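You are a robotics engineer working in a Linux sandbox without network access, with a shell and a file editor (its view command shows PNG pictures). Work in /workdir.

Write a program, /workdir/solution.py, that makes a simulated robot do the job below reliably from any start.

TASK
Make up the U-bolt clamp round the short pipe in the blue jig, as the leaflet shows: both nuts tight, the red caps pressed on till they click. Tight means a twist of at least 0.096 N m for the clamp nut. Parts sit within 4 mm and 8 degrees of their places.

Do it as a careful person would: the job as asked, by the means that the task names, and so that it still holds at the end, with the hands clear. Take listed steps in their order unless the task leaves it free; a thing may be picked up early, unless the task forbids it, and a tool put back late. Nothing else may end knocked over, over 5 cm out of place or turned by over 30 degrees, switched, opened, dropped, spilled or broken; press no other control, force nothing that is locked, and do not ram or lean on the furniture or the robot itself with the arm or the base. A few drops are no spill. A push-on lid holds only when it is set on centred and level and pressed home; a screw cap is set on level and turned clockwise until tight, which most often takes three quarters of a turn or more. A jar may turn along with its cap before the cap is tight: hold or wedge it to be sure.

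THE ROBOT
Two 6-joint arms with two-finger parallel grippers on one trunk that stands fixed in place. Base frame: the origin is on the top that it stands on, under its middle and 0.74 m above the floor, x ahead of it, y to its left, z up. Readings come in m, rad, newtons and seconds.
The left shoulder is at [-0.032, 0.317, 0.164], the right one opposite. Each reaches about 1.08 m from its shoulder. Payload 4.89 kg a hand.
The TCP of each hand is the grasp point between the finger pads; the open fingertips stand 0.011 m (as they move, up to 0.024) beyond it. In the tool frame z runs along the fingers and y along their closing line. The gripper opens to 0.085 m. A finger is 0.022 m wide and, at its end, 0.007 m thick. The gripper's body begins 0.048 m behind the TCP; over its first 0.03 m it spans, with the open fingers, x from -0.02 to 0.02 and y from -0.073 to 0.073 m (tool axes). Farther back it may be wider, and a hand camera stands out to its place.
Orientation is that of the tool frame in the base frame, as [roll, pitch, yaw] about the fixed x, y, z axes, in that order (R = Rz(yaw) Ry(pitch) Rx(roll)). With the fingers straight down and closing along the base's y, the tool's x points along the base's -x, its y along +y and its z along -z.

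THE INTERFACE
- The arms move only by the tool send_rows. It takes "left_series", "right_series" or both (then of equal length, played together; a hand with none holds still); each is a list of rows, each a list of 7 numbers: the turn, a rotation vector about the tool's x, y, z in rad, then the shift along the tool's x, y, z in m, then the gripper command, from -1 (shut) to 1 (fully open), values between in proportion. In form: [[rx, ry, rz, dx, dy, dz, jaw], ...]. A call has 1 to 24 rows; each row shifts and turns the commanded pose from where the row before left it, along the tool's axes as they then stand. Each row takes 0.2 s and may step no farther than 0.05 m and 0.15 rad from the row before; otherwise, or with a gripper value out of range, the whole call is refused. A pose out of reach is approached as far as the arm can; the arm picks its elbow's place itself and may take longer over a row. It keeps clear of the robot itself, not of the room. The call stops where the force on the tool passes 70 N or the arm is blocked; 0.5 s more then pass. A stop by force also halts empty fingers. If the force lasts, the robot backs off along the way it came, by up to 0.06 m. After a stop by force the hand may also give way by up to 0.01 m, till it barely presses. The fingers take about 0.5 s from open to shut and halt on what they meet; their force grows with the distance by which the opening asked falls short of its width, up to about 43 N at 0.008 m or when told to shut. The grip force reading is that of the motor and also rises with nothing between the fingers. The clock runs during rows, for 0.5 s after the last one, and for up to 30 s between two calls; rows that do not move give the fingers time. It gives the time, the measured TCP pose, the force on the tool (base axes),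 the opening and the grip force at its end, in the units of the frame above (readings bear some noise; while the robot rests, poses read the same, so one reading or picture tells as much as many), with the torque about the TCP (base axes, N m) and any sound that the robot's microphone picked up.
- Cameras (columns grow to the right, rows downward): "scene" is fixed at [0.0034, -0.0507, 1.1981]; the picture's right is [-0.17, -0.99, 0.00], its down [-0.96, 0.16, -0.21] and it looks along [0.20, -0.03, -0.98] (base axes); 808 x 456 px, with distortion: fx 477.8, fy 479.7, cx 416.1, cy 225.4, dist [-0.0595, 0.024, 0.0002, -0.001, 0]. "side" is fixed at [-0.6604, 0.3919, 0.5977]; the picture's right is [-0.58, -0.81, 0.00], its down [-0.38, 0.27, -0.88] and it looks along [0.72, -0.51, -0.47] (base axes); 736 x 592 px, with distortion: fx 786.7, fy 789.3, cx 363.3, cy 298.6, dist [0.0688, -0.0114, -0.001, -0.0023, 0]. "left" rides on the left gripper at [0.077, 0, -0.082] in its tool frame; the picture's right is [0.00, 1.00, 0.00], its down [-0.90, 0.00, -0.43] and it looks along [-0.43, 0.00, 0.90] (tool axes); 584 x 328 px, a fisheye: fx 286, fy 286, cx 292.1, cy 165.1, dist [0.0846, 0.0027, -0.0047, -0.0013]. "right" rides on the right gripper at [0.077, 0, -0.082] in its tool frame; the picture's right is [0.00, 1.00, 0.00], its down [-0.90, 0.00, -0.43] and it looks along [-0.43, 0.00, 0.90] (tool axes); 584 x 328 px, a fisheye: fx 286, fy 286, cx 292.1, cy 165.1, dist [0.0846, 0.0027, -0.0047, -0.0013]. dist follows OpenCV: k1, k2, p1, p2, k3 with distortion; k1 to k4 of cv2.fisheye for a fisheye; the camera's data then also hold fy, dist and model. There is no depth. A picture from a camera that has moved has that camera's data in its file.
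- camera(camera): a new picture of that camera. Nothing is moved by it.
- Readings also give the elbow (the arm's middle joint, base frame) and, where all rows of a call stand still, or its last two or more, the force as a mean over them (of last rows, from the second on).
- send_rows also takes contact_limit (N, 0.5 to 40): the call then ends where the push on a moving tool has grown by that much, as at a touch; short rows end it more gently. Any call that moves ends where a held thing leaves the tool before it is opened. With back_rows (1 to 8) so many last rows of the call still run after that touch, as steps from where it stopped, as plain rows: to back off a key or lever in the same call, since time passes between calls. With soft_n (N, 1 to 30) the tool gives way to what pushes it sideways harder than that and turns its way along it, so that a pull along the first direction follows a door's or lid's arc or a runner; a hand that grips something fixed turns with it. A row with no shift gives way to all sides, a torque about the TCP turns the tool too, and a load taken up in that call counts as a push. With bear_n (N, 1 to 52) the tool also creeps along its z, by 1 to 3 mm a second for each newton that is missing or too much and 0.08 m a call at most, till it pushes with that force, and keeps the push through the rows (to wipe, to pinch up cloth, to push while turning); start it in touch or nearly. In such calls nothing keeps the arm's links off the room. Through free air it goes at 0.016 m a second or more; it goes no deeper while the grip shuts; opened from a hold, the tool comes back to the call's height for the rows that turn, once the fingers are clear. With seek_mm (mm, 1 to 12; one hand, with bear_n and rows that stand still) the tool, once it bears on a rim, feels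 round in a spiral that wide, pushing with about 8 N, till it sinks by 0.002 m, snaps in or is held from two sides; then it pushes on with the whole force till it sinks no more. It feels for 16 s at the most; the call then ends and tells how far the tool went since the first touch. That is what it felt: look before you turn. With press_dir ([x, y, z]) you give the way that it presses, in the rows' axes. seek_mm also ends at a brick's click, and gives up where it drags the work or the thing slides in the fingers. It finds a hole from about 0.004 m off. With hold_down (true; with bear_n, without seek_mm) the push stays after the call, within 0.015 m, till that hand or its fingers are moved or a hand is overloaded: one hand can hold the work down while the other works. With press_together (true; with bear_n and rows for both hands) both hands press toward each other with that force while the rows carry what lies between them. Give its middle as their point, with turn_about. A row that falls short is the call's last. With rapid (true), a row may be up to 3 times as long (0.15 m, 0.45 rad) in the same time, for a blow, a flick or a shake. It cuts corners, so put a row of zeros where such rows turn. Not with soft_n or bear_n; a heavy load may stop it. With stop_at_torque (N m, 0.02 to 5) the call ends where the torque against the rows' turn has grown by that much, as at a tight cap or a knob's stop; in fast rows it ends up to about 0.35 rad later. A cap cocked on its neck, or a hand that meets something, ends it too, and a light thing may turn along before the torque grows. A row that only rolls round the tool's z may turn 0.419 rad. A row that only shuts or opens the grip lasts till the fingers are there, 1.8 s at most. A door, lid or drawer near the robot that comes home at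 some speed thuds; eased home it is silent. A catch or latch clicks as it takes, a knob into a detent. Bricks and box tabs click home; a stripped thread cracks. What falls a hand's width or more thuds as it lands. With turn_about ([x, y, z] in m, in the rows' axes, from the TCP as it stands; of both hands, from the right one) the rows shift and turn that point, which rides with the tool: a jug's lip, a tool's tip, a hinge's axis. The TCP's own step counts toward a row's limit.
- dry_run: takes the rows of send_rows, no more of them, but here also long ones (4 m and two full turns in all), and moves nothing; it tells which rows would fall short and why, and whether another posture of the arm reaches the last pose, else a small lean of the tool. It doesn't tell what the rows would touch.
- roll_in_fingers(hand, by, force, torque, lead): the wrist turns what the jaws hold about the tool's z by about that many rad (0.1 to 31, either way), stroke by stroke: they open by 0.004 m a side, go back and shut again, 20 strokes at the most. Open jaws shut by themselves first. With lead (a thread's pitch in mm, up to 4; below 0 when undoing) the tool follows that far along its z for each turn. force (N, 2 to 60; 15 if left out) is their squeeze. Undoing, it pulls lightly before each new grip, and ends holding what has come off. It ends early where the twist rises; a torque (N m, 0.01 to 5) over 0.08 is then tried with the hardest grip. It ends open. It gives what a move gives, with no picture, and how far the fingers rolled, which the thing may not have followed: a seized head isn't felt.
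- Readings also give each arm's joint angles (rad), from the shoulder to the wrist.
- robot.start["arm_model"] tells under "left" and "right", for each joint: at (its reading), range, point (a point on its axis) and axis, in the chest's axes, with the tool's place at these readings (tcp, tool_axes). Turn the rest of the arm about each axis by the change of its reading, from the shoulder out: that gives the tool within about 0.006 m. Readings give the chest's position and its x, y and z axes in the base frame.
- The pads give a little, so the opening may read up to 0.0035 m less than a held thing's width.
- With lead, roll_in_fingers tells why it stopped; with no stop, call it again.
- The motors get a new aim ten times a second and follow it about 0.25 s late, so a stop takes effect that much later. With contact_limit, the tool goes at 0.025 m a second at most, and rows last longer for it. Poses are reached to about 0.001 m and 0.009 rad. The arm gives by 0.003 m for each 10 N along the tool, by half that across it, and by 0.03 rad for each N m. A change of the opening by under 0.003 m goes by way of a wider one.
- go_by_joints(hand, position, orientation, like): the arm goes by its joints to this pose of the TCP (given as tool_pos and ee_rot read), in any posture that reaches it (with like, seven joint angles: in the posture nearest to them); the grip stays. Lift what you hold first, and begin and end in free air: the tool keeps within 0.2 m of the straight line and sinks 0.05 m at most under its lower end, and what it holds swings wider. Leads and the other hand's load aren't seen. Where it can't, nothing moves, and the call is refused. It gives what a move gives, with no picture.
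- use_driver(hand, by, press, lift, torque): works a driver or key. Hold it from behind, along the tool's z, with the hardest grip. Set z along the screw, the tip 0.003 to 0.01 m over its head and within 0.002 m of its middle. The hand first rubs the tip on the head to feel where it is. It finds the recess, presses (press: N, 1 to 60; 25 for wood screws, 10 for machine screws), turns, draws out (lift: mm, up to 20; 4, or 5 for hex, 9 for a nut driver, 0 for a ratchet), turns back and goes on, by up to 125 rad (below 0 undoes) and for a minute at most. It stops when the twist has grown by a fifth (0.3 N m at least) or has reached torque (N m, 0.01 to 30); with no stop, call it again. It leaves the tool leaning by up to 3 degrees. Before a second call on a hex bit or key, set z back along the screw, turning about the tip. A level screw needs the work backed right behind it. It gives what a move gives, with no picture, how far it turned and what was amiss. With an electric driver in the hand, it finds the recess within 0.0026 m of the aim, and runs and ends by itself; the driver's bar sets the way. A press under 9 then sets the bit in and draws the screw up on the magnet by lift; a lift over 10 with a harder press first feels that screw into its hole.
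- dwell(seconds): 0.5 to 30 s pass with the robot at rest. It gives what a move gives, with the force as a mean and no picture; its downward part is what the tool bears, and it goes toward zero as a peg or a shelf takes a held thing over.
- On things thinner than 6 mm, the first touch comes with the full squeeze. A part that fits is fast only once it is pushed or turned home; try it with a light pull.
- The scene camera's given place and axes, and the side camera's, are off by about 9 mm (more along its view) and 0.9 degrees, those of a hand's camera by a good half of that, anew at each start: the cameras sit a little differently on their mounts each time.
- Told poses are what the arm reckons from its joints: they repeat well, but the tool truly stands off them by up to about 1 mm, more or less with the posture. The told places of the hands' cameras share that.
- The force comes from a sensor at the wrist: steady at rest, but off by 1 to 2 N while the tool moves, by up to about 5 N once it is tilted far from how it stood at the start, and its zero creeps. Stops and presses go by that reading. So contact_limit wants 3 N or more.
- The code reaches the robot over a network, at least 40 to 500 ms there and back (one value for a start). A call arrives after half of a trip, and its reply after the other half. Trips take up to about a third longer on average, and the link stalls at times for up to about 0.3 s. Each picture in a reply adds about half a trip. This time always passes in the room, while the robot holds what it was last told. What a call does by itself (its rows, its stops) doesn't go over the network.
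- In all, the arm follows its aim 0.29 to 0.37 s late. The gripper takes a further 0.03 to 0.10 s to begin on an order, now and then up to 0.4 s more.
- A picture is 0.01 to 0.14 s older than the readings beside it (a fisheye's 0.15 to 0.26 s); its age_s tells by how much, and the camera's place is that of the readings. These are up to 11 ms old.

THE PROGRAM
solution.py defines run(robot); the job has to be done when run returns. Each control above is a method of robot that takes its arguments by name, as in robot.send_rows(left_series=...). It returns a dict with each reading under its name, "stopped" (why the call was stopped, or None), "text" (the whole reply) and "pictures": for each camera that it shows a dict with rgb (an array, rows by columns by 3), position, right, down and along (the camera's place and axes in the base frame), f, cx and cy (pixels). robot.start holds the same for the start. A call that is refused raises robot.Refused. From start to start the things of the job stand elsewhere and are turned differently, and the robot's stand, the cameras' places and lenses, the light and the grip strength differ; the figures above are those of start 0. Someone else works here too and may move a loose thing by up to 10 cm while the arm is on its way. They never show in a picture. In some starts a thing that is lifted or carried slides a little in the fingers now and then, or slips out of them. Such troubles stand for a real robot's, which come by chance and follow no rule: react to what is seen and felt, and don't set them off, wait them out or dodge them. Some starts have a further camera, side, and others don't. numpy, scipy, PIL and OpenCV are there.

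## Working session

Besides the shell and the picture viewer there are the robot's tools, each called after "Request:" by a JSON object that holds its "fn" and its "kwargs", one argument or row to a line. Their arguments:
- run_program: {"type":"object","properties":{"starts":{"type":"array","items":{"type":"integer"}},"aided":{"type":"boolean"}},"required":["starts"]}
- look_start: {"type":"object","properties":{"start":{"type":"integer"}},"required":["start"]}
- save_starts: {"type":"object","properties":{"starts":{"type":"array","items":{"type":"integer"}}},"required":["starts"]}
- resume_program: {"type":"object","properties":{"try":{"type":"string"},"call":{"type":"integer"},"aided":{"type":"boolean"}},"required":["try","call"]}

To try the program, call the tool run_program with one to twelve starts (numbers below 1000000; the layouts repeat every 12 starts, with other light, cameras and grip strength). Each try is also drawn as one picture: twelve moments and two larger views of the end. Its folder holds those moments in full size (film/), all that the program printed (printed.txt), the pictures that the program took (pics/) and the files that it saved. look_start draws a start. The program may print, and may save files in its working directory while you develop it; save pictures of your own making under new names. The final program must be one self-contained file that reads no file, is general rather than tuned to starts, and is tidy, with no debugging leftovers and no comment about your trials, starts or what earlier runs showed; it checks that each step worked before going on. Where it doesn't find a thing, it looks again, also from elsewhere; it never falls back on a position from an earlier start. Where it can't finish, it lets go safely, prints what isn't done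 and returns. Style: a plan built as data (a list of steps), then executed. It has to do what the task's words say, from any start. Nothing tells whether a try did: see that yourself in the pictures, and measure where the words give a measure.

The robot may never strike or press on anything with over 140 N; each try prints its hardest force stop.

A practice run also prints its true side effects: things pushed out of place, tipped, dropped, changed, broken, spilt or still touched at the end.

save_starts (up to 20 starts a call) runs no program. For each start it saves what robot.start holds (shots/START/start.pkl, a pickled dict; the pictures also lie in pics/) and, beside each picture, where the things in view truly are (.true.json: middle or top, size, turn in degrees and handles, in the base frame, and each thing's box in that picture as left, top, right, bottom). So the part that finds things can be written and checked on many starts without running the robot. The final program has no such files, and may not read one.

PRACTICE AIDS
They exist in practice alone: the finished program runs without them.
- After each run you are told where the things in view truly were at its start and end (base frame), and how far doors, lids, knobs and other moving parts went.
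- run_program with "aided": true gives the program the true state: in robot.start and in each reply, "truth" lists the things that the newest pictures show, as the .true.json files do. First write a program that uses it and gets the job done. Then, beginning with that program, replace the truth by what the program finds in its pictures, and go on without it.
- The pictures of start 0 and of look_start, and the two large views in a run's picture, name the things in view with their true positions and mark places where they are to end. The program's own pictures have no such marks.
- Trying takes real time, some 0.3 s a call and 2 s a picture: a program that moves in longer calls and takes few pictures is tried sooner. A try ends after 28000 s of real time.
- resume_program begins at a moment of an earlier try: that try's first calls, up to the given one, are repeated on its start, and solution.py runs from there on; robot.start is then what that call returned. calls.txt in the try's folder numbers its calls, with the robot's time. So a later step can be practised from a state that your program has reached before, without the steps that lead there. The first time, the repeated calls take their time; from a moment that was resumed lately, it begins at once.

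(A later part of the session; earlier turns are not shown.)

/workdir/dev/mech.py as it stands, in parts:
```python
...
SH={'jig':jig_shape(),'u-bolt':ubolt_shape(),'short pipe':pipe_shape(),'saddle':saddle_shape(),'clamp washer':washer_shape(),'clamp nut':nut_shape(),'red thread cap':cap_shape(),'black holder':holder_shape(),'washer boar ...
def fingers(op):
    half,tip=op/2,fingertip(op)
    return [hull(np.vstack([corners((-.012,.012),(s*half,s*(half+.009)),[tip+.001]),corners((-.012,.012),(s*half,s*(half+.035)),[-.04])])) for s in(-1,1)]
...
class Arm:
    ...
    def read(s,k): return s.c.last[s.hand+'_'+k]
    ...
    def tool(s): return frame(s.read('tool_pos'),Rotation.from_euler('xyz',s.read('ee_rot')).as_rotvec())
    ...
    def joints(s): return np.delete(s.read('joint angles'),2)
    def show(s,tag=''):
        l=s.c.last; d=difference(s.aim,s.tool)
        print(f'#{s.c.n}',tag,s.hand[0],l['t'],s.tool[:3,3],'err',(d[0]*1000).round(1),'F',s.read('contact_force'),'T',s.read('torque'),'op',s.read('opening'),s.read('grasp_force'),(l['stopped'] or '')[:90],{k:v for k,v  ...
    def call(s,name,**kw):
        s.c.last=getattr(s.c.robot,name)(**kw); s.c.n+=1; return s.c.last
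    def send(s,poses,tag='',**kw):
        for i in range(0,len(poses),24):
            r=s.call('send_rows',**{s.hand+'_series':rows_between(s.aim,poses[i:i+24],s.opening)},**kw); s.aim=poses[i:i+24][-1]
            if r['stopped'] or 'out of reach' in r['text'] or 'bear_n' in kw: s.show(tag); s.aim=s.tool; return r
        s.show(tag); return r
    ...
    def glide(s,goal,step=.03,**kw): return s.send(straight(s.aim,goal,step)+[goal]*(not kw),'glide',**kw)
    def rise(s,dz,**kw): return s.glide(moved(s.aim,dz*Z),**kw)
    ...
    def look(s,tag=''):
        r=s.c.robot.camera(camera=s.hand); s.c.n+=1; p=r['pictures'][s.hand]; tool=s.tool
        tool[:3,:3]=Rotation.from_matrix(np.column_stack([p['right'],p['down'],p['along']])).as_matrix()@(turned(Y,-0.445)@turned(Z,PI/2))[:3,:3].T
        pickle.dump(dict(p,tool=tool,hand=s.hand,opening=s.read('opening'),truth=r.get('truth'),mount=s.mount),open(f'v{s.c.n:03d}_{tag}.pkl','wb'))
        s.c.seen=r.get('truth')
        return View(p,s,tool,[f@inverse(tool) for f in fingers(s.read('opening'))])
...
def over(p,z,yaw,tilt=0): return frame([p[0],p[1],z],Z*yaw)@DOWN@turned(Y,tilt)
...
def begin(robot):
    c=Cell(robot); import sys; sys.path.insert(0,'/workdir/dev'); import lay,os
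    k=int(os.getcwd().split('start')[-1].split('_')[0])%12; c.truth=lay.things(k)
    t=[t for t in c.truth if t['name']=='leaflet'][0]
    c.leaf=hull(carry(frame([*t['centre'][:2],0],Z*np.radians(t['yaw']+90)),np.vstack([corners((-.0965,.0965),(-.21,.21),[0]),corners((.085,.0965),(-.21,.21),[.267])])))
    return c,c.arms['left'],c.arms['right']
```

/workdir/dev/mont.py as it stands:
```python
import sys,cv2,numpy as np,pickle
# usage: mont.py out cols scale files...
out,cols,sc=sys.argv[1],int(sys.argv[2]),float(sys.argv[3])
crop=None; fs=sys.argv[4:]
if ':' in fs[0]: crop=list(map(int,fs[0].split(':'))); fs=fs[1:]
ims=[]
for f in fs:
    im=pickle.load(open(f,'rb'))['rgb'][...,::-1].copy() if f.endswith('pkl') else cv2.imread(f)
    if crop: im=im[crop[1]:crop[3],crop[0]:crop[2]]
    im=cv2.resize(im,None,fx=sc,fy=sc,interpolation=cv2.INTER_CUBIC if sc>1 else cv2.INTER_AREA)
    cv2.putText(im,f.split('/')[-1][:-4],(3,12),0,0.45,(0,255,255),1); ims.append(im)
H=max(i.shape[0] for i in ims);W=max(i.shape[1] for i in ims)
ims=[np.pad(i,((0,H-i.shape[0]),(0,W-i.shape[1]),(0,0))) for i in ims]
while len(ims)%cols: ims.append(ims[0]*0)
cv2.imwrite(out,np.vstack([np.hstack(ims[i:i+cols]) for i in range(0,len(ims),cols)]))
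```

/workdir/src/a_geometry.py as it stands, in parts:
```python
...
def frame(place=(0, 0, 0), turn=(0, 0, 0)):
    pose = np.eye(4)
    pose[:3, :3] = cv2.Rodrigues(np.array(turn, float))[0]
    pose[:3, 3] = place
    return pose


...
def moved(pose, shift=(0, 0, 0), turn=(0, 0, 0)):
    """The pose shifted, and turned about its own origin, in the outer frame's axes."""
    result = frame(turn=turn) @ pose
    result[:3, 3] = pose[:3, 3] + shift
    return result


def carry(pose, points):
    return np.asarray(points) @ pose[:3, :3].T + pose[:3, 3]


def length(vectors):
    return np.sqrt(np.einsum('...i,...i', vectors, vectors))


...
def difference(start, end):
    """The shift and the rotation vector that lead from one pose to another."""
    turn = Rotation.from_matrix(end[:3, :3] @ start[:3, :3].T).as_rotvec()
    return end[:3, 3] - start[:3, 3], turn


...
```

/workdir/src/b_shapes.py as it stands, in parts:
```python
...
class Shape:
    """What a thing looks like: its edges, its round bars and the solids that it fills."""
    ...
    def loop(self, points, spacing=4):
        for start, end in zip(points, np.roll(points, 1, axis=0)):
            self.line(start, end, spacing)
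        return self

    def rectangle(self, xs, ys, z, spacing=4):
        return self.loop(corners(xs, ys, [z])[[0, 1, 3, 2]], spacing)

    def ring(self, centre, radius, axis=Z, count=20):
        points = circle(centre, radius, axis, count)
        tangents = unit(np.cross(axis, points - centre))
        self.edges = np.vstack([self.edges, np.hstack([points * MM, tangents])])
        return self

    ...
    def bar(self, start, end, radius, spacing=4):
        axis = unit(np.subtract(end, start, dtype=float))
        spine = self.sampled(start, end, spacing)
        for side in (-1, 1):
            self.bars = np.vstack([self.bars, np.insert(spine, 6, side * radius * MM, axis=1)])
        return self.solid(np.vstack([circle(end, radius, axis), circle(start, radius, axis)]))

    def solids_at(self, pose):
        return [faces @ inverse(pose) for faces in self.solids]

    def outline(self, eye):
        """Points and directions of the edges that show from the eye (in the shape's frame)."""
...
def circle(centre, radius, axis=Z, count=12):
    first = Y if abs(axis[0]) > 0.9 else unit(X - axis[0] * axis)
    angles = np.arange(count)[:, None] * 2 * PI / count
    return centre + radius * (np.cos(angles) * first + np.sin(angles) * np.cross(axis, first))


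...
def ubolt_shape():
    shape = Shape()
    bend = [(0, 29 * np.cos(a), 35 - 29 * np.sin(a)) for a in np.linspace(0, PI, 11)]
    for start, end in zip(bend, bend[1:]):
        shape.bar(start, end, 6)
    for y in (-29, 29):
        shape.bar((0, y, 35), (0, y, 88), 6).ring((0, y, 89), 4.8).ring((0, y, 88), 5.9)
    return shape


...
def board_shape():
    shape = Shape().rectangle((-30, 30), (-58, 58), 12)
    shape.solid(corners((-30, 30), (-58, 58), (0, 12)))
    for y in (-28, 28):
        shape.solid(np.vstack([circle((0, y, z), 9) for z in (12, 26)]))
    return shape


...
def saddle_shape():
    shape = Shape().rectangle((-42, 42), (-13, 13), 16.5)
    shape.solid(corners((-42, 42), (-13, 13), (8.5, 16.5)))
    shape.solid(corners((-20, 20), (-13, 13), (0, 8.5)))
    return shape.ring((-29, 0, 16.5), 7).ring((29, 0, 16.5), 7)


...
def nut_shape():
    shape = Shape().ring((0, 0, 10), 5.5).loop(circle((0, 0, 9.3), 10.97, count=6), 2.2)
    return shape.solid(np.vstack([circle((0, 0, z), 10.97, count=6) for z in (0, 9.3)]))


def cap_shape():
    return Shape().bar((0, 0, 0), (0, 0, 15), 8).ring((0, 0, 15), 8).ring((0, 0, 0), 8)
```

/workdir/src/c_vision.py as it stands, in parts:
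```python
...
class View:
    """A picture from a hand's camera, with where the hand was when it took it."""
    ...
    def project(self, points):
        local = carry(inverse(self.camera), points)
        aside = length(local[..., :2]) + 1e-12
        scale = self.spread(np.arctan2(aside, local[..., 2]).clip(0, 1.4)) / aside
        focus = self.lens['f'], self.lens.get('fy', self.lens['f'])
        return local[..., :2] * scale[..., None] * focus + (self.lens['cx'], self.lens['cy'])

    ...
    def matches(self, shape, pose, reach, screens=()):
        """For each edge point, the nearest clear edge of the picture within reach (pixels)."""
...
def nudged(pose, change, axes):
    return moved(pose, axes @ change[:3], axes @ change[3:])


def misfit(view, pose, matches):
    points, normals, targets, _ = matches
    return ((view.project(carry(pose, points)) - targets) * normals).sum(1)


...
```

View /tmp/m.png

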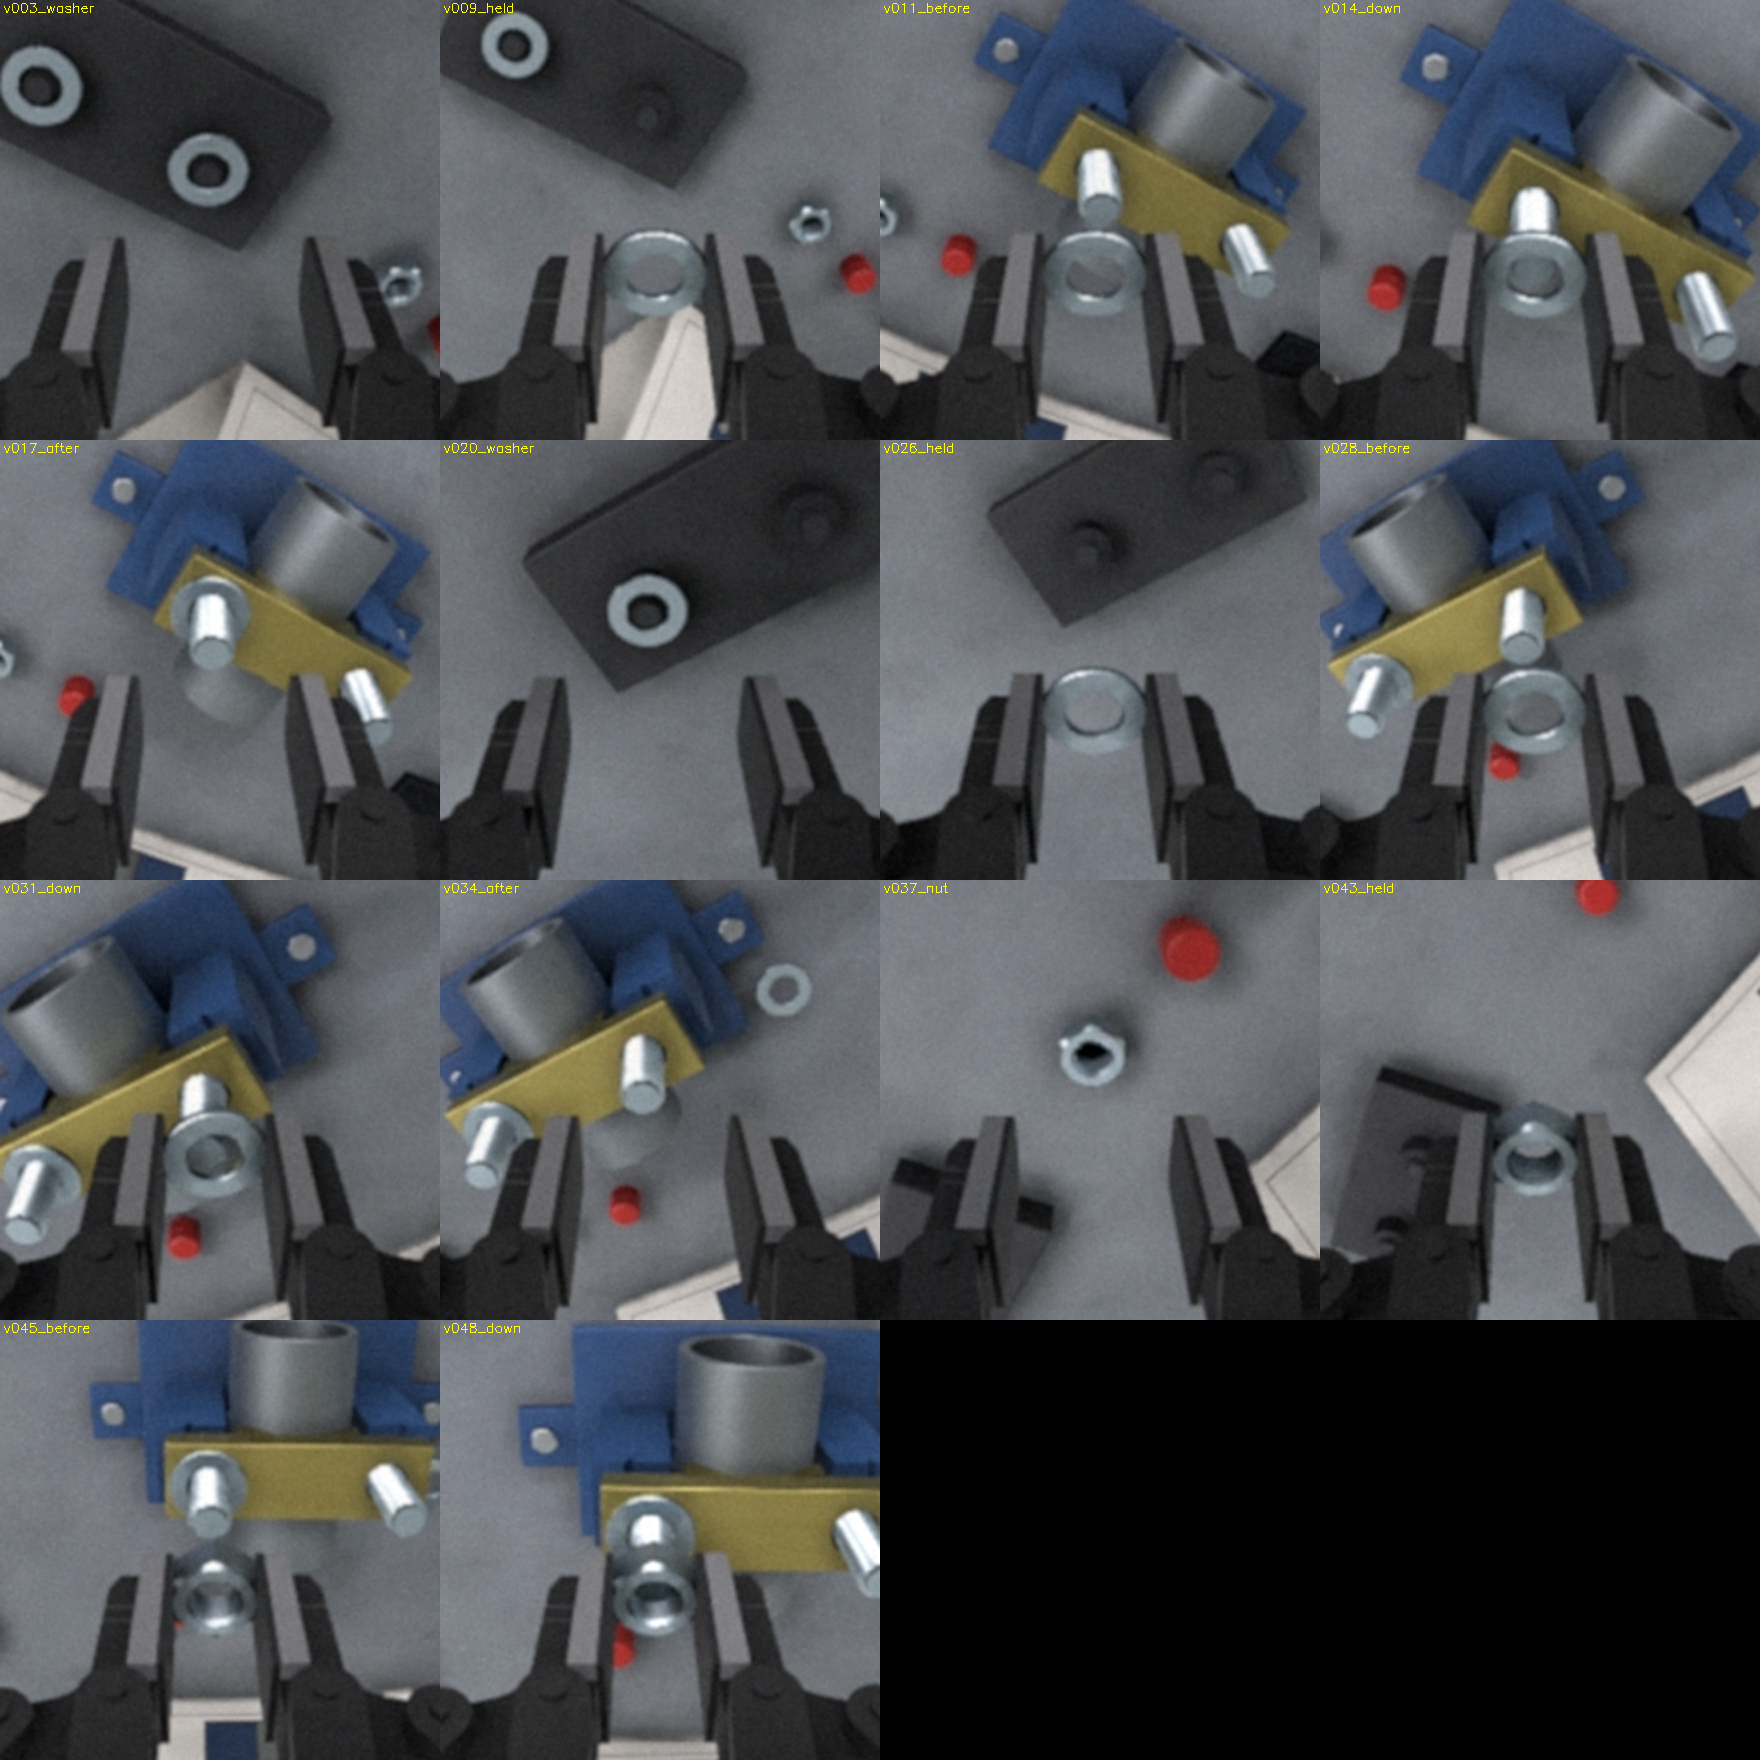

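```bash
cd /workdir && head -3 runs/008_start7/calls.txt; tail -2 runs/008_start7/calls.txt; cat >> dev/mech.py <<'E'
class Mount:
    def __init__(s,m): s.mount=m
def load(f,mount=None):
    p=pickle.load(open(f,'rb')); return View(p,Mount(p['mount'] if mount is None else mount),p['tool'],[g@inverse(p['tool']) for g in fingers(p['opening'])])
def zoom(view,centre,items=(),half=32,k=6,screens=()):
    c=np.round(view.project(np.array(centre))).astype(int); o=c-half
    im=cv2.warpAffine(view.lens['rgb'][...,::-1],np.array([[k,0,-k*o[0]+(k-1)/2],[0,k,-k*o[1]+(k-1)/2]]),(2*half*k,)*2,flags=cv2.INTER_CUBIC)
    for shape,pose in items:
        pts,_=view.outline(shape,pose,screens)
        for u in view.project(carry(pose,pts)): cv2.circle(im,tuple(np.round((u-o+.5)*k-.5).astype(int).tolist()),1,(0,255,0),-1)
    return im
def sheet(ims,cols,name='/tmp/m.png'):
    ims=list(ims)
    while len(ims)%cols: ims.append(ims[0]*0)
    cv2.imwrite(name,np.vstack([np.hstack(ims[i:i+cols]) for i in range(0,len(ims),cols)]))
E
cat > /tmp/t.py <<'E'
exec(open('/workdir/dev/mech.py').read()); import glob
jig,_=pickle.load(open('runs/007_start7/cal.pkl','rb')); ims=[]
stud=Shape().bar((0,0,-20),(0,0,-1),5.9,2).ring((0,0,0),5.0)
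def f(n): return load(glob.glob(f'runs/008_start7/v{n:03d}*')[0])
for n,y in[(11,-1),(11,1),(17,-1),(28,-1),(28,1),(34,1),(45,-1),(45,1)]:
    v=f(n); G=jig@frame([0,y*.029,.096]); P,s=fit(stud,G,[v],[.002,.002,0,0,0,0]); print(n,y,difference(G,P)[0]*1000,s); ims.append(zoom(v,G[:3,3]-.004*Z,[(stud,P)]))
for n,name,g in[(9,'clamp washer',.0218),(11,'clamp washer',.0218),(26,'clamp washer',.0223),(28,'clamp washer',.0223),(43,'clamp nut',.0262),(45,'clamp nut',.0262)]:
    v=f(n); G=v.tool@frame([0,0,g])@DOWN; P,s=fit(SH[name],G,[v],[.002,.002,0,0,0,0]); print(n,(inverse(v.tool)@P)[:3,3]*1000,s); ims.append(zoom(v,G[:3,3]+.003*Z,[(SH[name],P)]))
v=f(37);G=frame([.291,-.166,0],Z*np.radians(129));P,s=fit(SH[name],G,[v],[.002,.002,0,0,0,.1]);ims.append(zoom(v,G[:3,3],[(SH[name],P)]))
v=f(14);ims.append(zoom(v,carry(v.tool,.02*Z)))
sheet(ims,4)
E
python /tmp/t.py
```

```text
1 1.4 s send_rows
2 3.5 s send_rows
3 9.6 s send_rows
109 208.0 s send_rows
110 208.5 s camera
11 -1 [-1.0546  1.6851  0.    ] 0.58757293
11 1 [-0.9779 -1.7812  0.    ] 0.5195543
17 -1 [-0.0913 -0.5617  0.    ] 0.44274825
28 -1 [ 0.2128 -0.1367  0.    ] 0.53194904
28 1 [ 0.0432 -2.0891  0.    ] 0.7747659
34 1 [ 0.2057 -2.1305  0.    ] 0.75741297
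45 -1 [-0.9711  0.3407  0.    ] 0.56920487
45 1 [-0.4911 -2.0476  0.    ] 0.7901849
9 [-0.3216  0.4986 21.7985] 0.62994343
11 [-0.5803  0.2212 21.7971] 0.49345082
26 [-0.3241 -0.438  22.2981] 0.54114836
28 [-0.382  -0.1705 22.3009] 0.5674221
43 [-1.026   0.0187 26.1986] 0.42626292
45 [ 0.621  -0.0672 26.2001] 0.42410266
```

View /tmp/m.png

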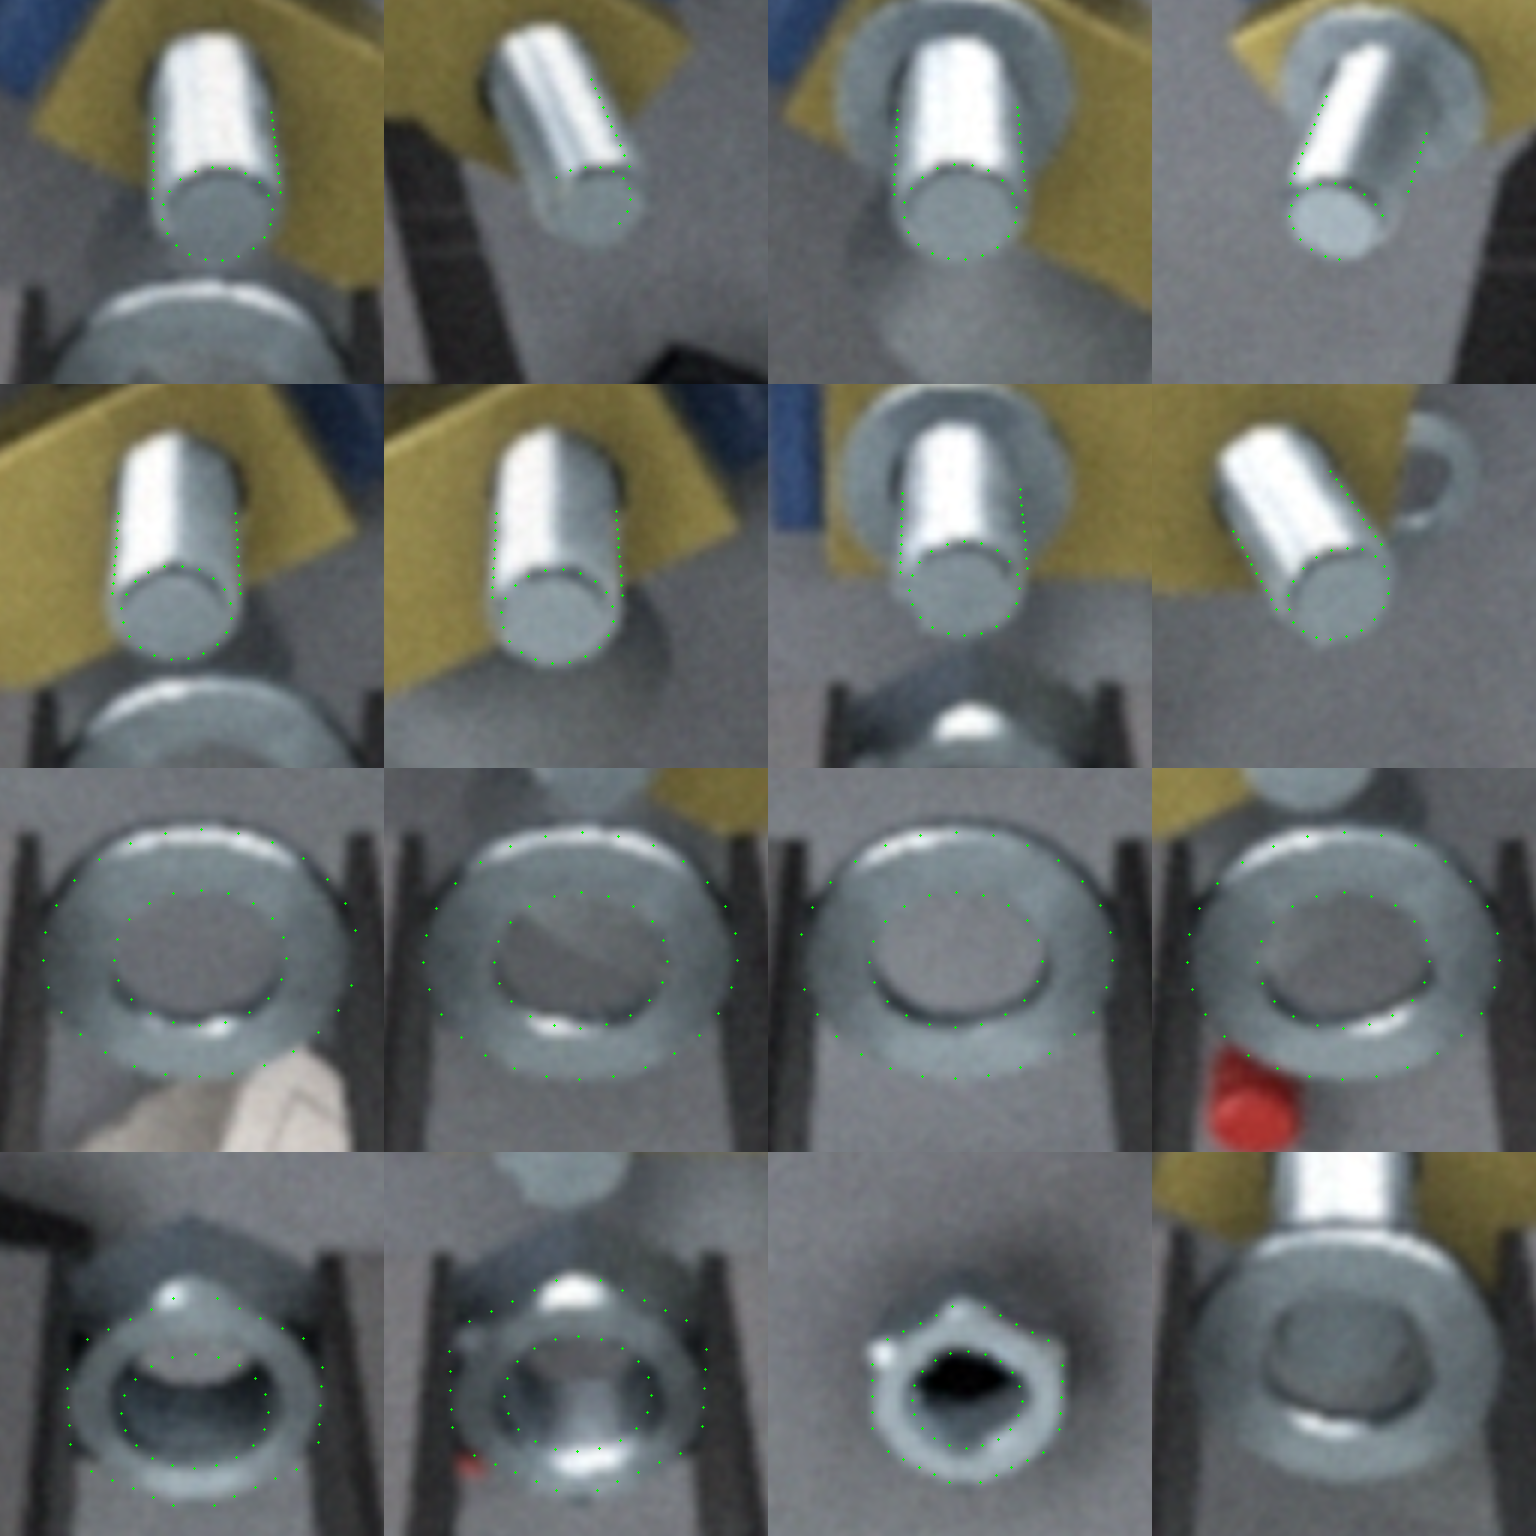

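```bash
cd /workdir && cat >> dev/mech.py <<'E'
def dims(make,p0,obs,slack,reaches=(3,2,1.5,1.5,1.5),screens=()):
    """fit shape parameters (mm) + one pose per observation [(views,guess)]"""
    p=np.array(p0,float); poses=[g for _,g in obs]; idx=np.nonzero(slack)[0]; n=len(idx); sl=np.array(slack)
    for r in reaches:
        sh=make(*p); poses=[fit(sh,g,vs,slack,screens,reaches=(r,))[0] for (vs,_),g in zip(obs,poses)]
        A=[];b=[];W=[]
        for k,((vs,_),P) in enumerate(zip(obs,poses)):
            for v in vs:
                m=v.matches(sh,P,r,screens); e=misfit(v,P,m); J=np.zeros((len(e),len(p)+n*len(obs)))
                def allp(s):
                    s2=Shape(); s2.edges,s2.bars=s.edges,s.bars; return s2.outline(carry(inverse(P),v.eye))[0]
                a0=allp(sh); ids=length(m[0][:,None]-a0).argmin(1)
                for i in range(len(p)):
                    q=p.copy(); q[i]+=1e-3; J[:,i]=(misfit(v,P,(allp(make(*q))[ids],*m[1:]))-e)/1e-3
                for j,i in enumerate(idx):
                    d=np.zeros(6); d[i]=sl[i]*1e-2; J[:,len(p)+k*n+j]=(misfit(v,nudged(P,d,np.eye(3)),m)-e)/1e-2
                A.append(J);b.append(e);W.append(m[3]/np.sqrt(1+(e/(r/2))**2))
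        A=np.vstack(A);b=np.concatenate(b);W=np.concatenate(W); A=A*W[:,None]
        p-=np.linalg.solve(A.T@A+.5*np.eye(A.shape[1]),A.T@(b*W))[:len(p)]
    print(p.round(2),'rms',np.sqrt(((b*W)**2).sum()/(W**2).sum()).round(2)); return make(*p),poses
import glob
def pic(run,n): return load(glob.glob(f'/workdir/runs/{run:03d}_*/v{n:03d}*')[0])
E
cat > /tmp/t.py <<'E'
exec(open('/workdir/dev/mech.py').read())
jig,_=pickle.load(open('runs/007_start7/cal.pkl','rb')); ims=[]
def studs(h,r,rt):
    s=Shape()
    for y in(-h,h): s.bar((0,y,-20),(0,y,-1),r,2).ring((0,y,0),rt)
    return s
G=jig@frame([0,0,.096]); obs=[([pic(8,n)],G) for n in(11,17,28,34,45)]+[([pic(7,n)],G) for n in(28,42,45,59,62)]
sh,P=dims(studs,[28,5.9,5],obs,[.002,.002,0,0,0,.03]); print([ (difference(G,p)[0][:2]*1000).round(1).tolist() for p in P])
def saddle(a,b,h,r): return Shape().rectangle((-a,a),(-b,b),16.5,4.1).ring((-h,0,16.5),r).ring((h,0,16.5),r)
v=pic(7,54); v2=pic(7,56); T=frame([0,0,.0321])@DOWN
dims(saddle,[42,13,28,7.2],[([pic(7,48)],frame([.063,-.096,0],-Z*PI/4)),([v],v.tool@T),([v2],v2.tool@T)],[.002,.002,0,0,0,.03])
def washer(a,b): return Shape().ring((0,0,2.5),a,count=28).ring((0,0,2.5),b)
dims(washer,[12,6.6],[([pic(8,3)],frame([.302,-.264,.026])),([pic(8,3)],frame([.318,-.318,.026])),([pic(8,20)],frame([.318,-.318,.026]))],[.002,.002,0,0,0,0])
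dims(washer,[12,6.6],[([pic(8,n)],pic(8,n).tool@frame([0,0,.022])@DOWN) for n in(9,11,26,28)],[.002,.002,0,0,0,0])
def nut(a,b): return Shape().ring((0,0,10),a).loop(circle((0,0,9.3),b,count=6),2.2)
dims(nut,[6.3,10.97],[([pic(8,37)],frame([.291,-.166,0],Z*np.radians(129)))],[.002,.002,0,0,0,.1])
dims(nut,[6.3,10.97],[([pic(8,n)],pic(8,n).tool@frame([0,0,.0262])@DOWN) for n in(43,45)],[.002,.002,0,0,0,0])
def cap(a,h): return Shape().bar((0,0,0),(0,0,h),a).ring((0,0,h),a).ring((0,0,0),a)
dims(cap,[8,15],[([pic(8,37),pic(7,59),pic(7,62),pic(8,11)],frame([.291,-.123,0]))],[.002,.002,0,0,0,0])
def board(a,b,h): return Shape().rectangle((-a,a),(-b,b),h,4.1)
dims(board,[30,58,10],[([pic(8,3),pic(8,9),pic(8,20),pic(8,26),pic(7,39),pic(7,45)],frame([.31,-.291,0],Z*np.radians(16)))],[.002,.002,0,0,0,0.02],(5,4,3,2,2))
dims(board,[35,60,7],[([pic(7,20),pic(7,39),pic(7,45),pic(7,22)],frame([.287,.115,0],Z*np.radians(2)))],[.002,.002,0,0,0,0.02],(5,4,3,2,2),SH['black holder'].solids_at(frame([.287,.115,0],Z*np.radians(2)))[1:])
E
python /tmp/t.py
```

```text
[27.87  5.94  5.33] rms 0.43
[[-0.5, 0.7], [0.5, -1.6], [-0.0, -0.9], [0.1, -1.0], [-0.7, -0.8], [-1.0, 0.1], [-0.8, 0.1], [-0.7, 0.5], [-0.4, 1.6], [-0.8, 0.7]]
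[42.28 13.07 28.18  6.7 ] rms 0.32
[12.21  6.37] rms 0.25
[12.07  6.64] rms 0.51
[ 6.02 10.75] rms 0.41
[ 6.45 10.59] rms 0.51
[ 7.49 14.55] rms 0.41
[31.37 57.72 15.18] rms 0.48
[36.58 60.97  4.76] rms 0.57
```

```bash
cd /workdir && python - <<'E'
s=open('src/b_shapes.py').read()
s=s.replace("(0, 29 * np.cos(a), 35 - 29 * np.sin(a))","(0, 28 * np.cos(a), 34 - 28 * np.sin(a))").replace("""    for y in (-29, 29):
        shape.bar((0, y, 35), (0, y, 88), 6).ring((0, y, 89), 4.8).ring((0, y, 88), 5.9)""","""    for y in (-28, 28):
        shape.bar((0, y, 34), (0, y, 88), 6).ring((0, y, 89), 5.3)""")
s=s.replace("shape.ring((-29, 0, 16.5), 7).ring((29, 0, 16.5), 7)","shape.ring((-28, 0, 16.5), 6.7).ring((28, 0, 16.5), 6.7)")
s=s.replace("ring((0, 0, 10), 5.5).loop(circle((0, 0, 9.3), 10.97","ring((0, 0, 10), 6.2).loop(circle((0, 0, 9.3), 10.8").replace("circle((0, 0, z), 10.97, count=6)","circle((0, 0, z), 10.8, count=6)")
s=s.replace("Shape().bar((0, 0, 0), (0, 0, 15), 8).ring((0, 0, 15), 8).ring((0, 0, 0), 8)","Shape().bar((0, 0, 0), (0, 0, 14.6), 7.8).ring((0, 0, 14.6), 7.5).ring((0, 0, 0), 7.8)")
open('src/b_shapes.py','w').write(s)
open('dev/mech.py','a').write('''
STUDS=Shape()
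for y in(-28,28): STUDS.bar((0,y,-12),(0,y,-1),5.95,1.5).ring((0,y,0),5.3)
def studs(v,jig):
    G=jig@frame([0,0,.096])
    return max((fit(STUDS,moved(G,d*Y),[v],[.001,.002,0,0,0,.02],reaches=(3,2,1.5)) for d in(-.0012,0,.0012)),key=lambda r:r[1])
def settle(a,goal,tol=.00025):
    for _ in range(4):
        e=goal[:3,3]-a.tool[:3,3]
        if length(e[:2])<tol: break
        a.send([moved(a.aim,e)]*2,'settle')
    a.aim=goal
''')
E
cat > solution.py <<'E'
exec(compile(open('/workdir/dev/mech.py').read(),'mech','exec'))
def run(robot):
    c,L,R=begin(robot)
    jig,R.mount=pickle.load(open('/workdir/runs/007_start7/cal.pkl','rb'))
    H=over(carry(jig,[0,-.028,0]),.145,PI); R.glide(H); Arm.show=lambda *a:0
    for off in[(0,0),(.6,0),(-.6,0),(0,.6),(0,-.6),(1.1,0),(-1.1,0),(0,1.1),(0,-1.1),(1.6,0),(-1.6,0),(0,1.6),(0,-1.6),(0,0)]:
        v=R.look('s'); P,s=studs(v,jig); W,s2=fit(SH['clamp washer'],v.tool@frame([0,0,.0218])@DOWN,[v],[.002,.002,0,0,0,0]); w=W[:3,3]-v.tool[:3,3]
        tip=carry(P,[0,-.028,0]); G=over(tip[:2]-[w[0],0]+np.array(off)*MM,.121,PI)
        R.glide(G); settle(R,G); r=R.glide(moved(G,-.011*Z),step=.0015,contact_limit=3)
        print(off,((tip-jig[:3,3])[:2]*1000).round(1),round(s,2),(w[:2]*1000).round(1),((R.tool[:3,3]-G[:3,3])*1000).round(1),bool(r['stopped']),R.read('contact_force'),[t['tilt'] for t in c.seen if t['name']=='clamp washer' and t['centre'][2]>.1])
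        R.rise(.012); R.glide(H)
E
```

```text
(no output)
```

Request:
{"fn": "resume_program", "kwargs": {
  "try": "008_start7",
  "call": 72,
  "aided": true
}}

```text
start 7: the program ran to its end; ended at 320 s after 107 calls; force stops 0; side effects: uc washer0 is still touched; picture: runs/009_start7/film.png
truly, at the start (base frame, m): u-bolt middle [0.287, 0.115, 0.051], turned -88.0 degrees; short pipe middle [0.278, -0.01, 0.021], turned -1.0 degrees; saddle middle [0.063, -0.096, 0.008], turned -45.0 degrees; clamp washer middle [0.302, -0.264, 0.027], turned -74.0 degrees; clamp washer middle [0.318, -0.318, 0.027], turned -74.0 degrees; clamp nut middle [-0.018, -0.178, 0.005], turned -38.0 degrees; red thread cap middle [0.291, -0.123, 0.008], turned 81.0 degrees; clamp nut middle [0.291, -0.166, 0.005], turned 39.0 degrees; red thread cap middle [0.116, -0.304, 0.008], turned -11.0 degrees; leaflet middle [0.459, 0.036, 0.133], turned -89.0 degrees; rack post middle [0.261, -0.664, 0.128], turned -90.0 degrees; rack post middle [0.261, -0.736, 0.128], turned -90.0 degrees; post holder middle [0.265, -0.7, 0.015], turned -90.0 degrees; black holder middle [0.287, 0.115, 0.026], turned -88.0 degrees; washer board middle [0.31, -0.291, 0.015], turned -74.0 degrees
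truly, at the end (base frame, m): u-bolt middle [0.19, -0.08, 0.051], turned -90.0 degrees; short pipe middle [0.189, -0.08, 0.042], turned -91.0 degrees; saddle middle [0.19, -0.081, 0.063], turned -90.0 degrees; clamp washer middle [0.19, -0.107, 0.124], turned -119.0 degrees; clamp washer middle [0.318, -0.318, 0.027], turned -74.0 degrees; clamp nut middle [-0.018, -0.178, 0.005], turned -38.0 degrees; red thread cap middle [0.291, -0.123, 0.008], turned 81.0 degrees; clamp nut middle [0.291, -0.166, 0.005], turned 39.0 degrees; red thread cap middle [0.116, -0.304, 0.008], turned -11.0 degrees; washer board middle [0.31, -0.291, 0.015], turned -74.0 degrees; black holder middle [0.287, 0.115, 0.026], turned -88.0 degrees; leaflet middle [0.459, 0.036, 0.133], turned -89.0 degrees; pipe rest middle [0.2, 0.24, 0.01], turned -90.0 degrees
#1 glide r 149.5 [ 0.1904 -0.108   0.1444] err [ 0.1  0.  -0.6] F [-0.3, -0.1, -0.6] T [0.03, -0.04, -0.02] op 0.024 25.6  
(0, 0) [ -0.7 -27.3] 0.79 [0.6 0.2] [  0.1  -0.3 -11. ] False [0.2, 0.0, 0.0] [2]
(0.6, 0) [ -0.5 -27.3] 0.79 [0.6 0.2] [ -0.6  -0.3 -10.2] False [0.1, 0.5, 0.1] [2]
(-0.6, 0) [ -0.5 -27.3] 0.84 [0.5 0.2] [  0.1  -0.3 -11.1] False [0.4, -0.3, 0.2] [2]
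(0, 0.6) [ -1.3 -27.6] 0.79 [0.7 0.3] [  0.1  -0.2 -11.4] False [-0.2, 0.2, 0.6] [2]
(0, -0.6) [ -0.9 -27.4] 0.82 [0.6 0.3] [ -0.4  -0.5 -10.6] False [0.4, -0.4, 0.3] [2]
(1.1, 0) [ -1.4 -28.1] 0.77 [0.7 0.4] [ -0.2  -0.5 -11.1] False [0.3, 0.6, 0.2] [2]
(-1.1, 0) [ -1.6 -28.1] 0.82 [0.8 0.4] [-0.3  0.2 -3.6] True [-0.4, -0.1, 0.2] [2]
(0, 1.1) [ -1.7 -28.7] 0.82 [0.8 0.3] [  0.4  -0.4 -11. ] False [0.0, -0.3, 0.4] [3]
(0, -1.1) [ -1.5 -28.1] 0.8 [0.6 0.2] [  0.1  -0.4 -11.1] False [0.1, 0.9, 0.2] [3]
(1.6, 0) [ -2.  -29.2] 0.81 [0.7 0.2] [  0.5  -0.1 -11.3] False [0.2, 0.4, -0.2] [3]
(-1.6, 0) [ -1.5 -29.1] 0.8 [0.6 0.3] [ 1.4 -0.2 -5.8] True [2.3, -0.8, -1.3] [3]
(0, 1.6) [ -1.7 -29.2] 0.79 [ 0.7 -0.2] [ 0.3 -0.5 -5.3] True [-0.1, 0.1, 0.3] [3]
(0, -1.6) [ -1.6 -28.4] 0.79 [1.1 0.1] [-0.5  0.1 -4.4] True [-0.4, -0.1, 0.0] [4]
(0, 0) [ -1.5 -29.1] 0.79 [0.8 0.1] [  0.3  -0.  -11.3] False [-0.1, 0.0, 0.1] [3]
```

```bash
cd /workdir && cat > solution.py <<'E'
exec(compile(open('/workdir/dev/mech.py').read(),'mech','exec'))
def run(robot):
    c,L,R=begin(robot)
    jig,R.mount=pickle.load(open('/workdir/runs/007_start7/cal.pkl','rb'))
    def rep(tag):
        R.look(tag); print([(t['name'],t['centre'],t['yaw'],t['tilt']) for t in c.seen if t['name'] in('clamp nut','u-bolt') and t['centre'][2]>.04],R.joints[5])
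    R.rise(-.006,step=.001,contact_limit=4); rep('seat')
    for i in range(6):
        t=time.time(); r=R.call('roll_in_fingers',hand='right',by=31,lead=1.75,torque=.2); R.show('roll'); R.aim=R.tool; rep('roll'); print(time.time()-t)
        if i==0: print(r['text'])
        if r['stopped']: break
E
```

```text
(no output)
```

Request:
{"fn": "resume_program", "kwargs": {
  "try": "008_start7",
  "call": 109,
  "aided": true
}}

```text
start 7: the program ran to its end; ended at 371 s after 8 calls; force stops 0; side effects: none; picture: runs/010_start7/film.png
truly, at the start (base frame, m): u-bolt middle [0.287, 0.115, 0.051], turned -88.0 degrees; short pipe middle [0.278, -0.01, 0.021], turned -1.0 degrees; saddle middle [0.063, -0.096, 0.008], turned -45.0 degrees; clamp washer middle [0.302, -0.264, 0.027], turned -74.0 degrees; clamp washer middle [0.318, -0.318, 0.027], turned -74.0 degrees; clamp nut middle [-0.018, -0.178, 0.005], turned -38.0 degrees; red thread cap middle [0.291, -0.123, 0.008], turned 81.0 degrees; clamp nut middle [0.291, -0.166, 0.005], turned 39.0 degrees; red thread cap middle [0.116, -0.304, 0.008], turned -11.0 degrees; leaflet middle [0.459, 0.036, 0.133], turned -89.0 degrees; rack post middle [0.261, -0.664, 0.128], turned -90.0 degrees; rack post middle [0.261, -0.736, 0.128], turned -90.0 degrees; post holder middle [0.265, -0.7, 0.015], turned -90.0 degrees; black holder middle [0.287, 0.115, 0.026], turned -88.0 degrees; washer board middle [0.31, -0.291, 0.015], turned -74.0 degrees
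truly, at the end (base frame, m): u-bolt middle [0.19, -0.08, 0.051], turned -91.0 degrees; short pipe middle [0.189, -0.08, 0.042], turned -92.0 degrees; saddle middle [0.19, -0.081, 0.063], turned -91.0 degrees; clamp washer middle [0.189, -0.109, 0.072], turned -82.0 degrees; clamp nut middle [-0.018, -0.178, 0.005], turned -38.0 degrees; red thread cap middle [0.291, -0.123, 0.008], turned 81.0 degrees; clamp nut middle [0.19, -0.109, 0.08], turned 77.0 degrees; red thread cap middle [0.116, -0.304, 0.008], turned -11.0 degrees; washer board middle [0.31, -0.291, 0.015], turned -74.0 degrees; black holder middle [0.287, 0.115, 0.026], turned -88.0 degrees; leaflet middle [0.459, 0.036, 0.133], turned -89.0 degrees; pipe rest middle [0.2, 0.24, 0.01], turned -90.0 degrees
#1 glide r 210.6 [ 0.1901 -0.109   0.112 ] err [-0.2  0.1  0. ] F [0.3, 0.1, 0.4] T [0.0, 0.03, 0.01] op 0.0192 25.7  
[('u-bolt', [0.19, -0.08, 0.051], -90.0, 1), ('clamp nut', [0.189, -0.109, 0.091], 91.0, 0)] 0.761
#3 roll r 273.6 [ 0.1901 -0.1084  0.1087] err [-0.2  0.7 -3.3] F [0.0, 0.6, -0.4] T [-0.08, -0.01, -0.01] op 0.0291 0.0  {'fingers rolled': 17.628, 'strokes': 7}
[('u-bolt', [0.19, -0.08, 0.051], -89.0, 1), ('clamp nut', [0.19, -0.109, 0.085], 161.0, 1)] 2.681
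66.12221026420593
t: 273.6
left_tool_pos: [-0.1241, 0.155, 0.6934]
left_ee_rot: [3.142, -0.002, 1.892]
left_contact_force: [-0.7, 0.1, -0.7]
left_mean force: [-0.17, 0.0, -0.57]
left_torque: [-0.04, -0.12, 0.01]
left_opening: 0.0852
left_grasp_force: 0.1
left_joint angles: [1.749, 0.026, 0.0, 0.457, 0.482, 1.571, 0.499]
left_elbow: [0.051, 0.41, 0.589]
right_tool_pos: [0.1901, -0.1084, 0.1087]
right_ee_rot: [-3.136, 0.003, 1.226]
right_contact_force: [0.0, 0.6, -0.4]
right_mean force: [-0.04, 0.28, -0.26]
right_torque: [-0.08, -0.01, -0.01]
right_opening: 0.0291
right_grasp_force: 0.0
right_joint angles: [0.766, -0.265, 0.0, 2.442, 2.171, 1.567, 2.681]
right_elbow: [-0.0249, -0.4919, 0.5741]
chest position: [0.0001, -0.0001, 0.164]
chest axes: [[1.0, 0.0, 0.0], [0.0, 1.0, 0.0], [0.0, 0.0, 1.0]]
fingers rolled: 17.628
strokes: 7
#5 roll r 334.9 [ 0.1906 -0.1086  0.1059] err [ 0.5 -0.2 -2.8] F [0.3, 0.4, -0.4] T [-0.05, 0.01, -0.01] op 0.0291 0.2  {'fingers rolled': 15.708, 'strokes': 6}
[('u-bolt', [0.19, -0.08, 0.051], -90.0, 1), ('clamp nut', [0.19, -0.109, 0.081], -19.0, 1)] 2.667
59.59495711326599
#7 roll r 370.2 [ 0.1903 -0.1087  0.1051] err [-0.3 -0.1 -0.8] F [-0.5, 0.3, -0.2] T [-0.03, -0.08, -0.03] op 0.0297 0.1 the twist at the wrist rose to the torque asked for {'fingers rolled': 4.381, 'strokes': 4}
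[('u-bolt', [0.19, -0.08, 0.051], -91.0, 1), ('clamp nut', [0.19, -0.109, 0.08], 77.0, 1)] 0.009
28.309926986694336
```

```bash
cd /workdir && head -c 3800 runs/010_start7/printed.txt; python dev/mont.py /tmp/m.png 4 1.7 190:90:410:310 runs/010_start7/v0*.pkl
```

```text
#1 glide r 210.6 [ 0.1901 -0.109   0.112 ] err [-0.2  0.1  0. ] F [0.3, 0.1, 0.4] T [0.0, 0.03, 0.01] op 0.0192 25.7  
[('u-bolt', [0.19, -0.08, 0.051], -90.0, 1), ('clamp nut', [0.189, -0.109, 0.091], 91.0, 0)] 0.761
#3 roll r 273.6 [ 0.1901 -0.1084  0.1087] err [-0.2  0.7 -3.3] F [0.0, 0.6, -0.4] T [-0.08, -0.01, -0.01] op 0.0291 0.0  {'fingers rolled': 17.628, 'strokes': 7}
[('u-bolt', [0.19, -0.08, 0.051], -89.0, 1), ('clamp nut', [0.19, -0.109, 0.085], 161.0, 1)] 2.681
66.12221026420593
t: 273.6
left_tool_pos: [-0.1241, 0.155, 0.6934]
left_ee_rot: [3.142, -0.002, 1.892]
left_contact_force: [-0.7, 0.1, -0.7]
left_mean force: [-0.17, 0.0, -0.57]
left_torque: [-0.04, -0.12, 0.01]
left_opening: 0.0852
left_grasp_force: 0.1
left_joint angles: [1.749, 0.026, 0.0, 0.457, 0.482, 1.571, 0.499]
left_elbow: [0.051, 0.41, 0.589]
right_tool_pos: [0.1901, -0.1084, 0.1087]
right_ee_rot: [-3.136, 0.003, 1.226]
right_contact_force: [0.0, 0.6, -0.4]
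right_mean force: [-0.04, 0.28, -0.26]
right_torque: [-0.08, -0.01, -0.01]
right_opening: 0.0291
right_grasp_force: 0.0
right_joint angles: [0.766, -0.265, 0.0, 2.442, 2.171, 1.567, 2.681]
right_elbow: [-0.0249, -0.4919, 0.5741]
chest position: [0.0001, -0.0001, 0.164]
chest axes: [[1.0, 0.0, 0.0], [0.0, 1.0, 0.0], [0.0, 0.0, 1.0]]
fingers rolled: 17.628
strokes: 7
#5 roll r 334.9 [ 0.1906 -0.1086  0.1059] err [ 0.5 -0.2 -2.8] F [0.3, 0.4, -0.4] T [-0.05, 0.01, -0.01] op 0.0291 0.2  {'fingers rolled': 15.708, 'strokes': 6}
[('u-bolt', [0.19, -0.08, 0.051], -90.0, 1), ('clamp nut', [0.19, -0.109, 0.081], -19.0, 1)] 2.667
59.59495711326599
#7 roll r 370.2 [ 0.1903 -0.1087  0.1051] err [-0.3 -0.1 -0.8] F [-0.5, 0.3, -0.2] T [-0.03, -0.08, -0.03] op 0.0297 0.1 the twist at the wrist rose to the torque asked for {'fingers rolled': 4.381, 'strokes': 4}
[('u-bolt', [0.19, -0.08, 0.051], -91.0, 1), ('clamp nut', [0.19, -0.109, 0.08], 77.0, 1)] 0.009
28.309926986694336
```

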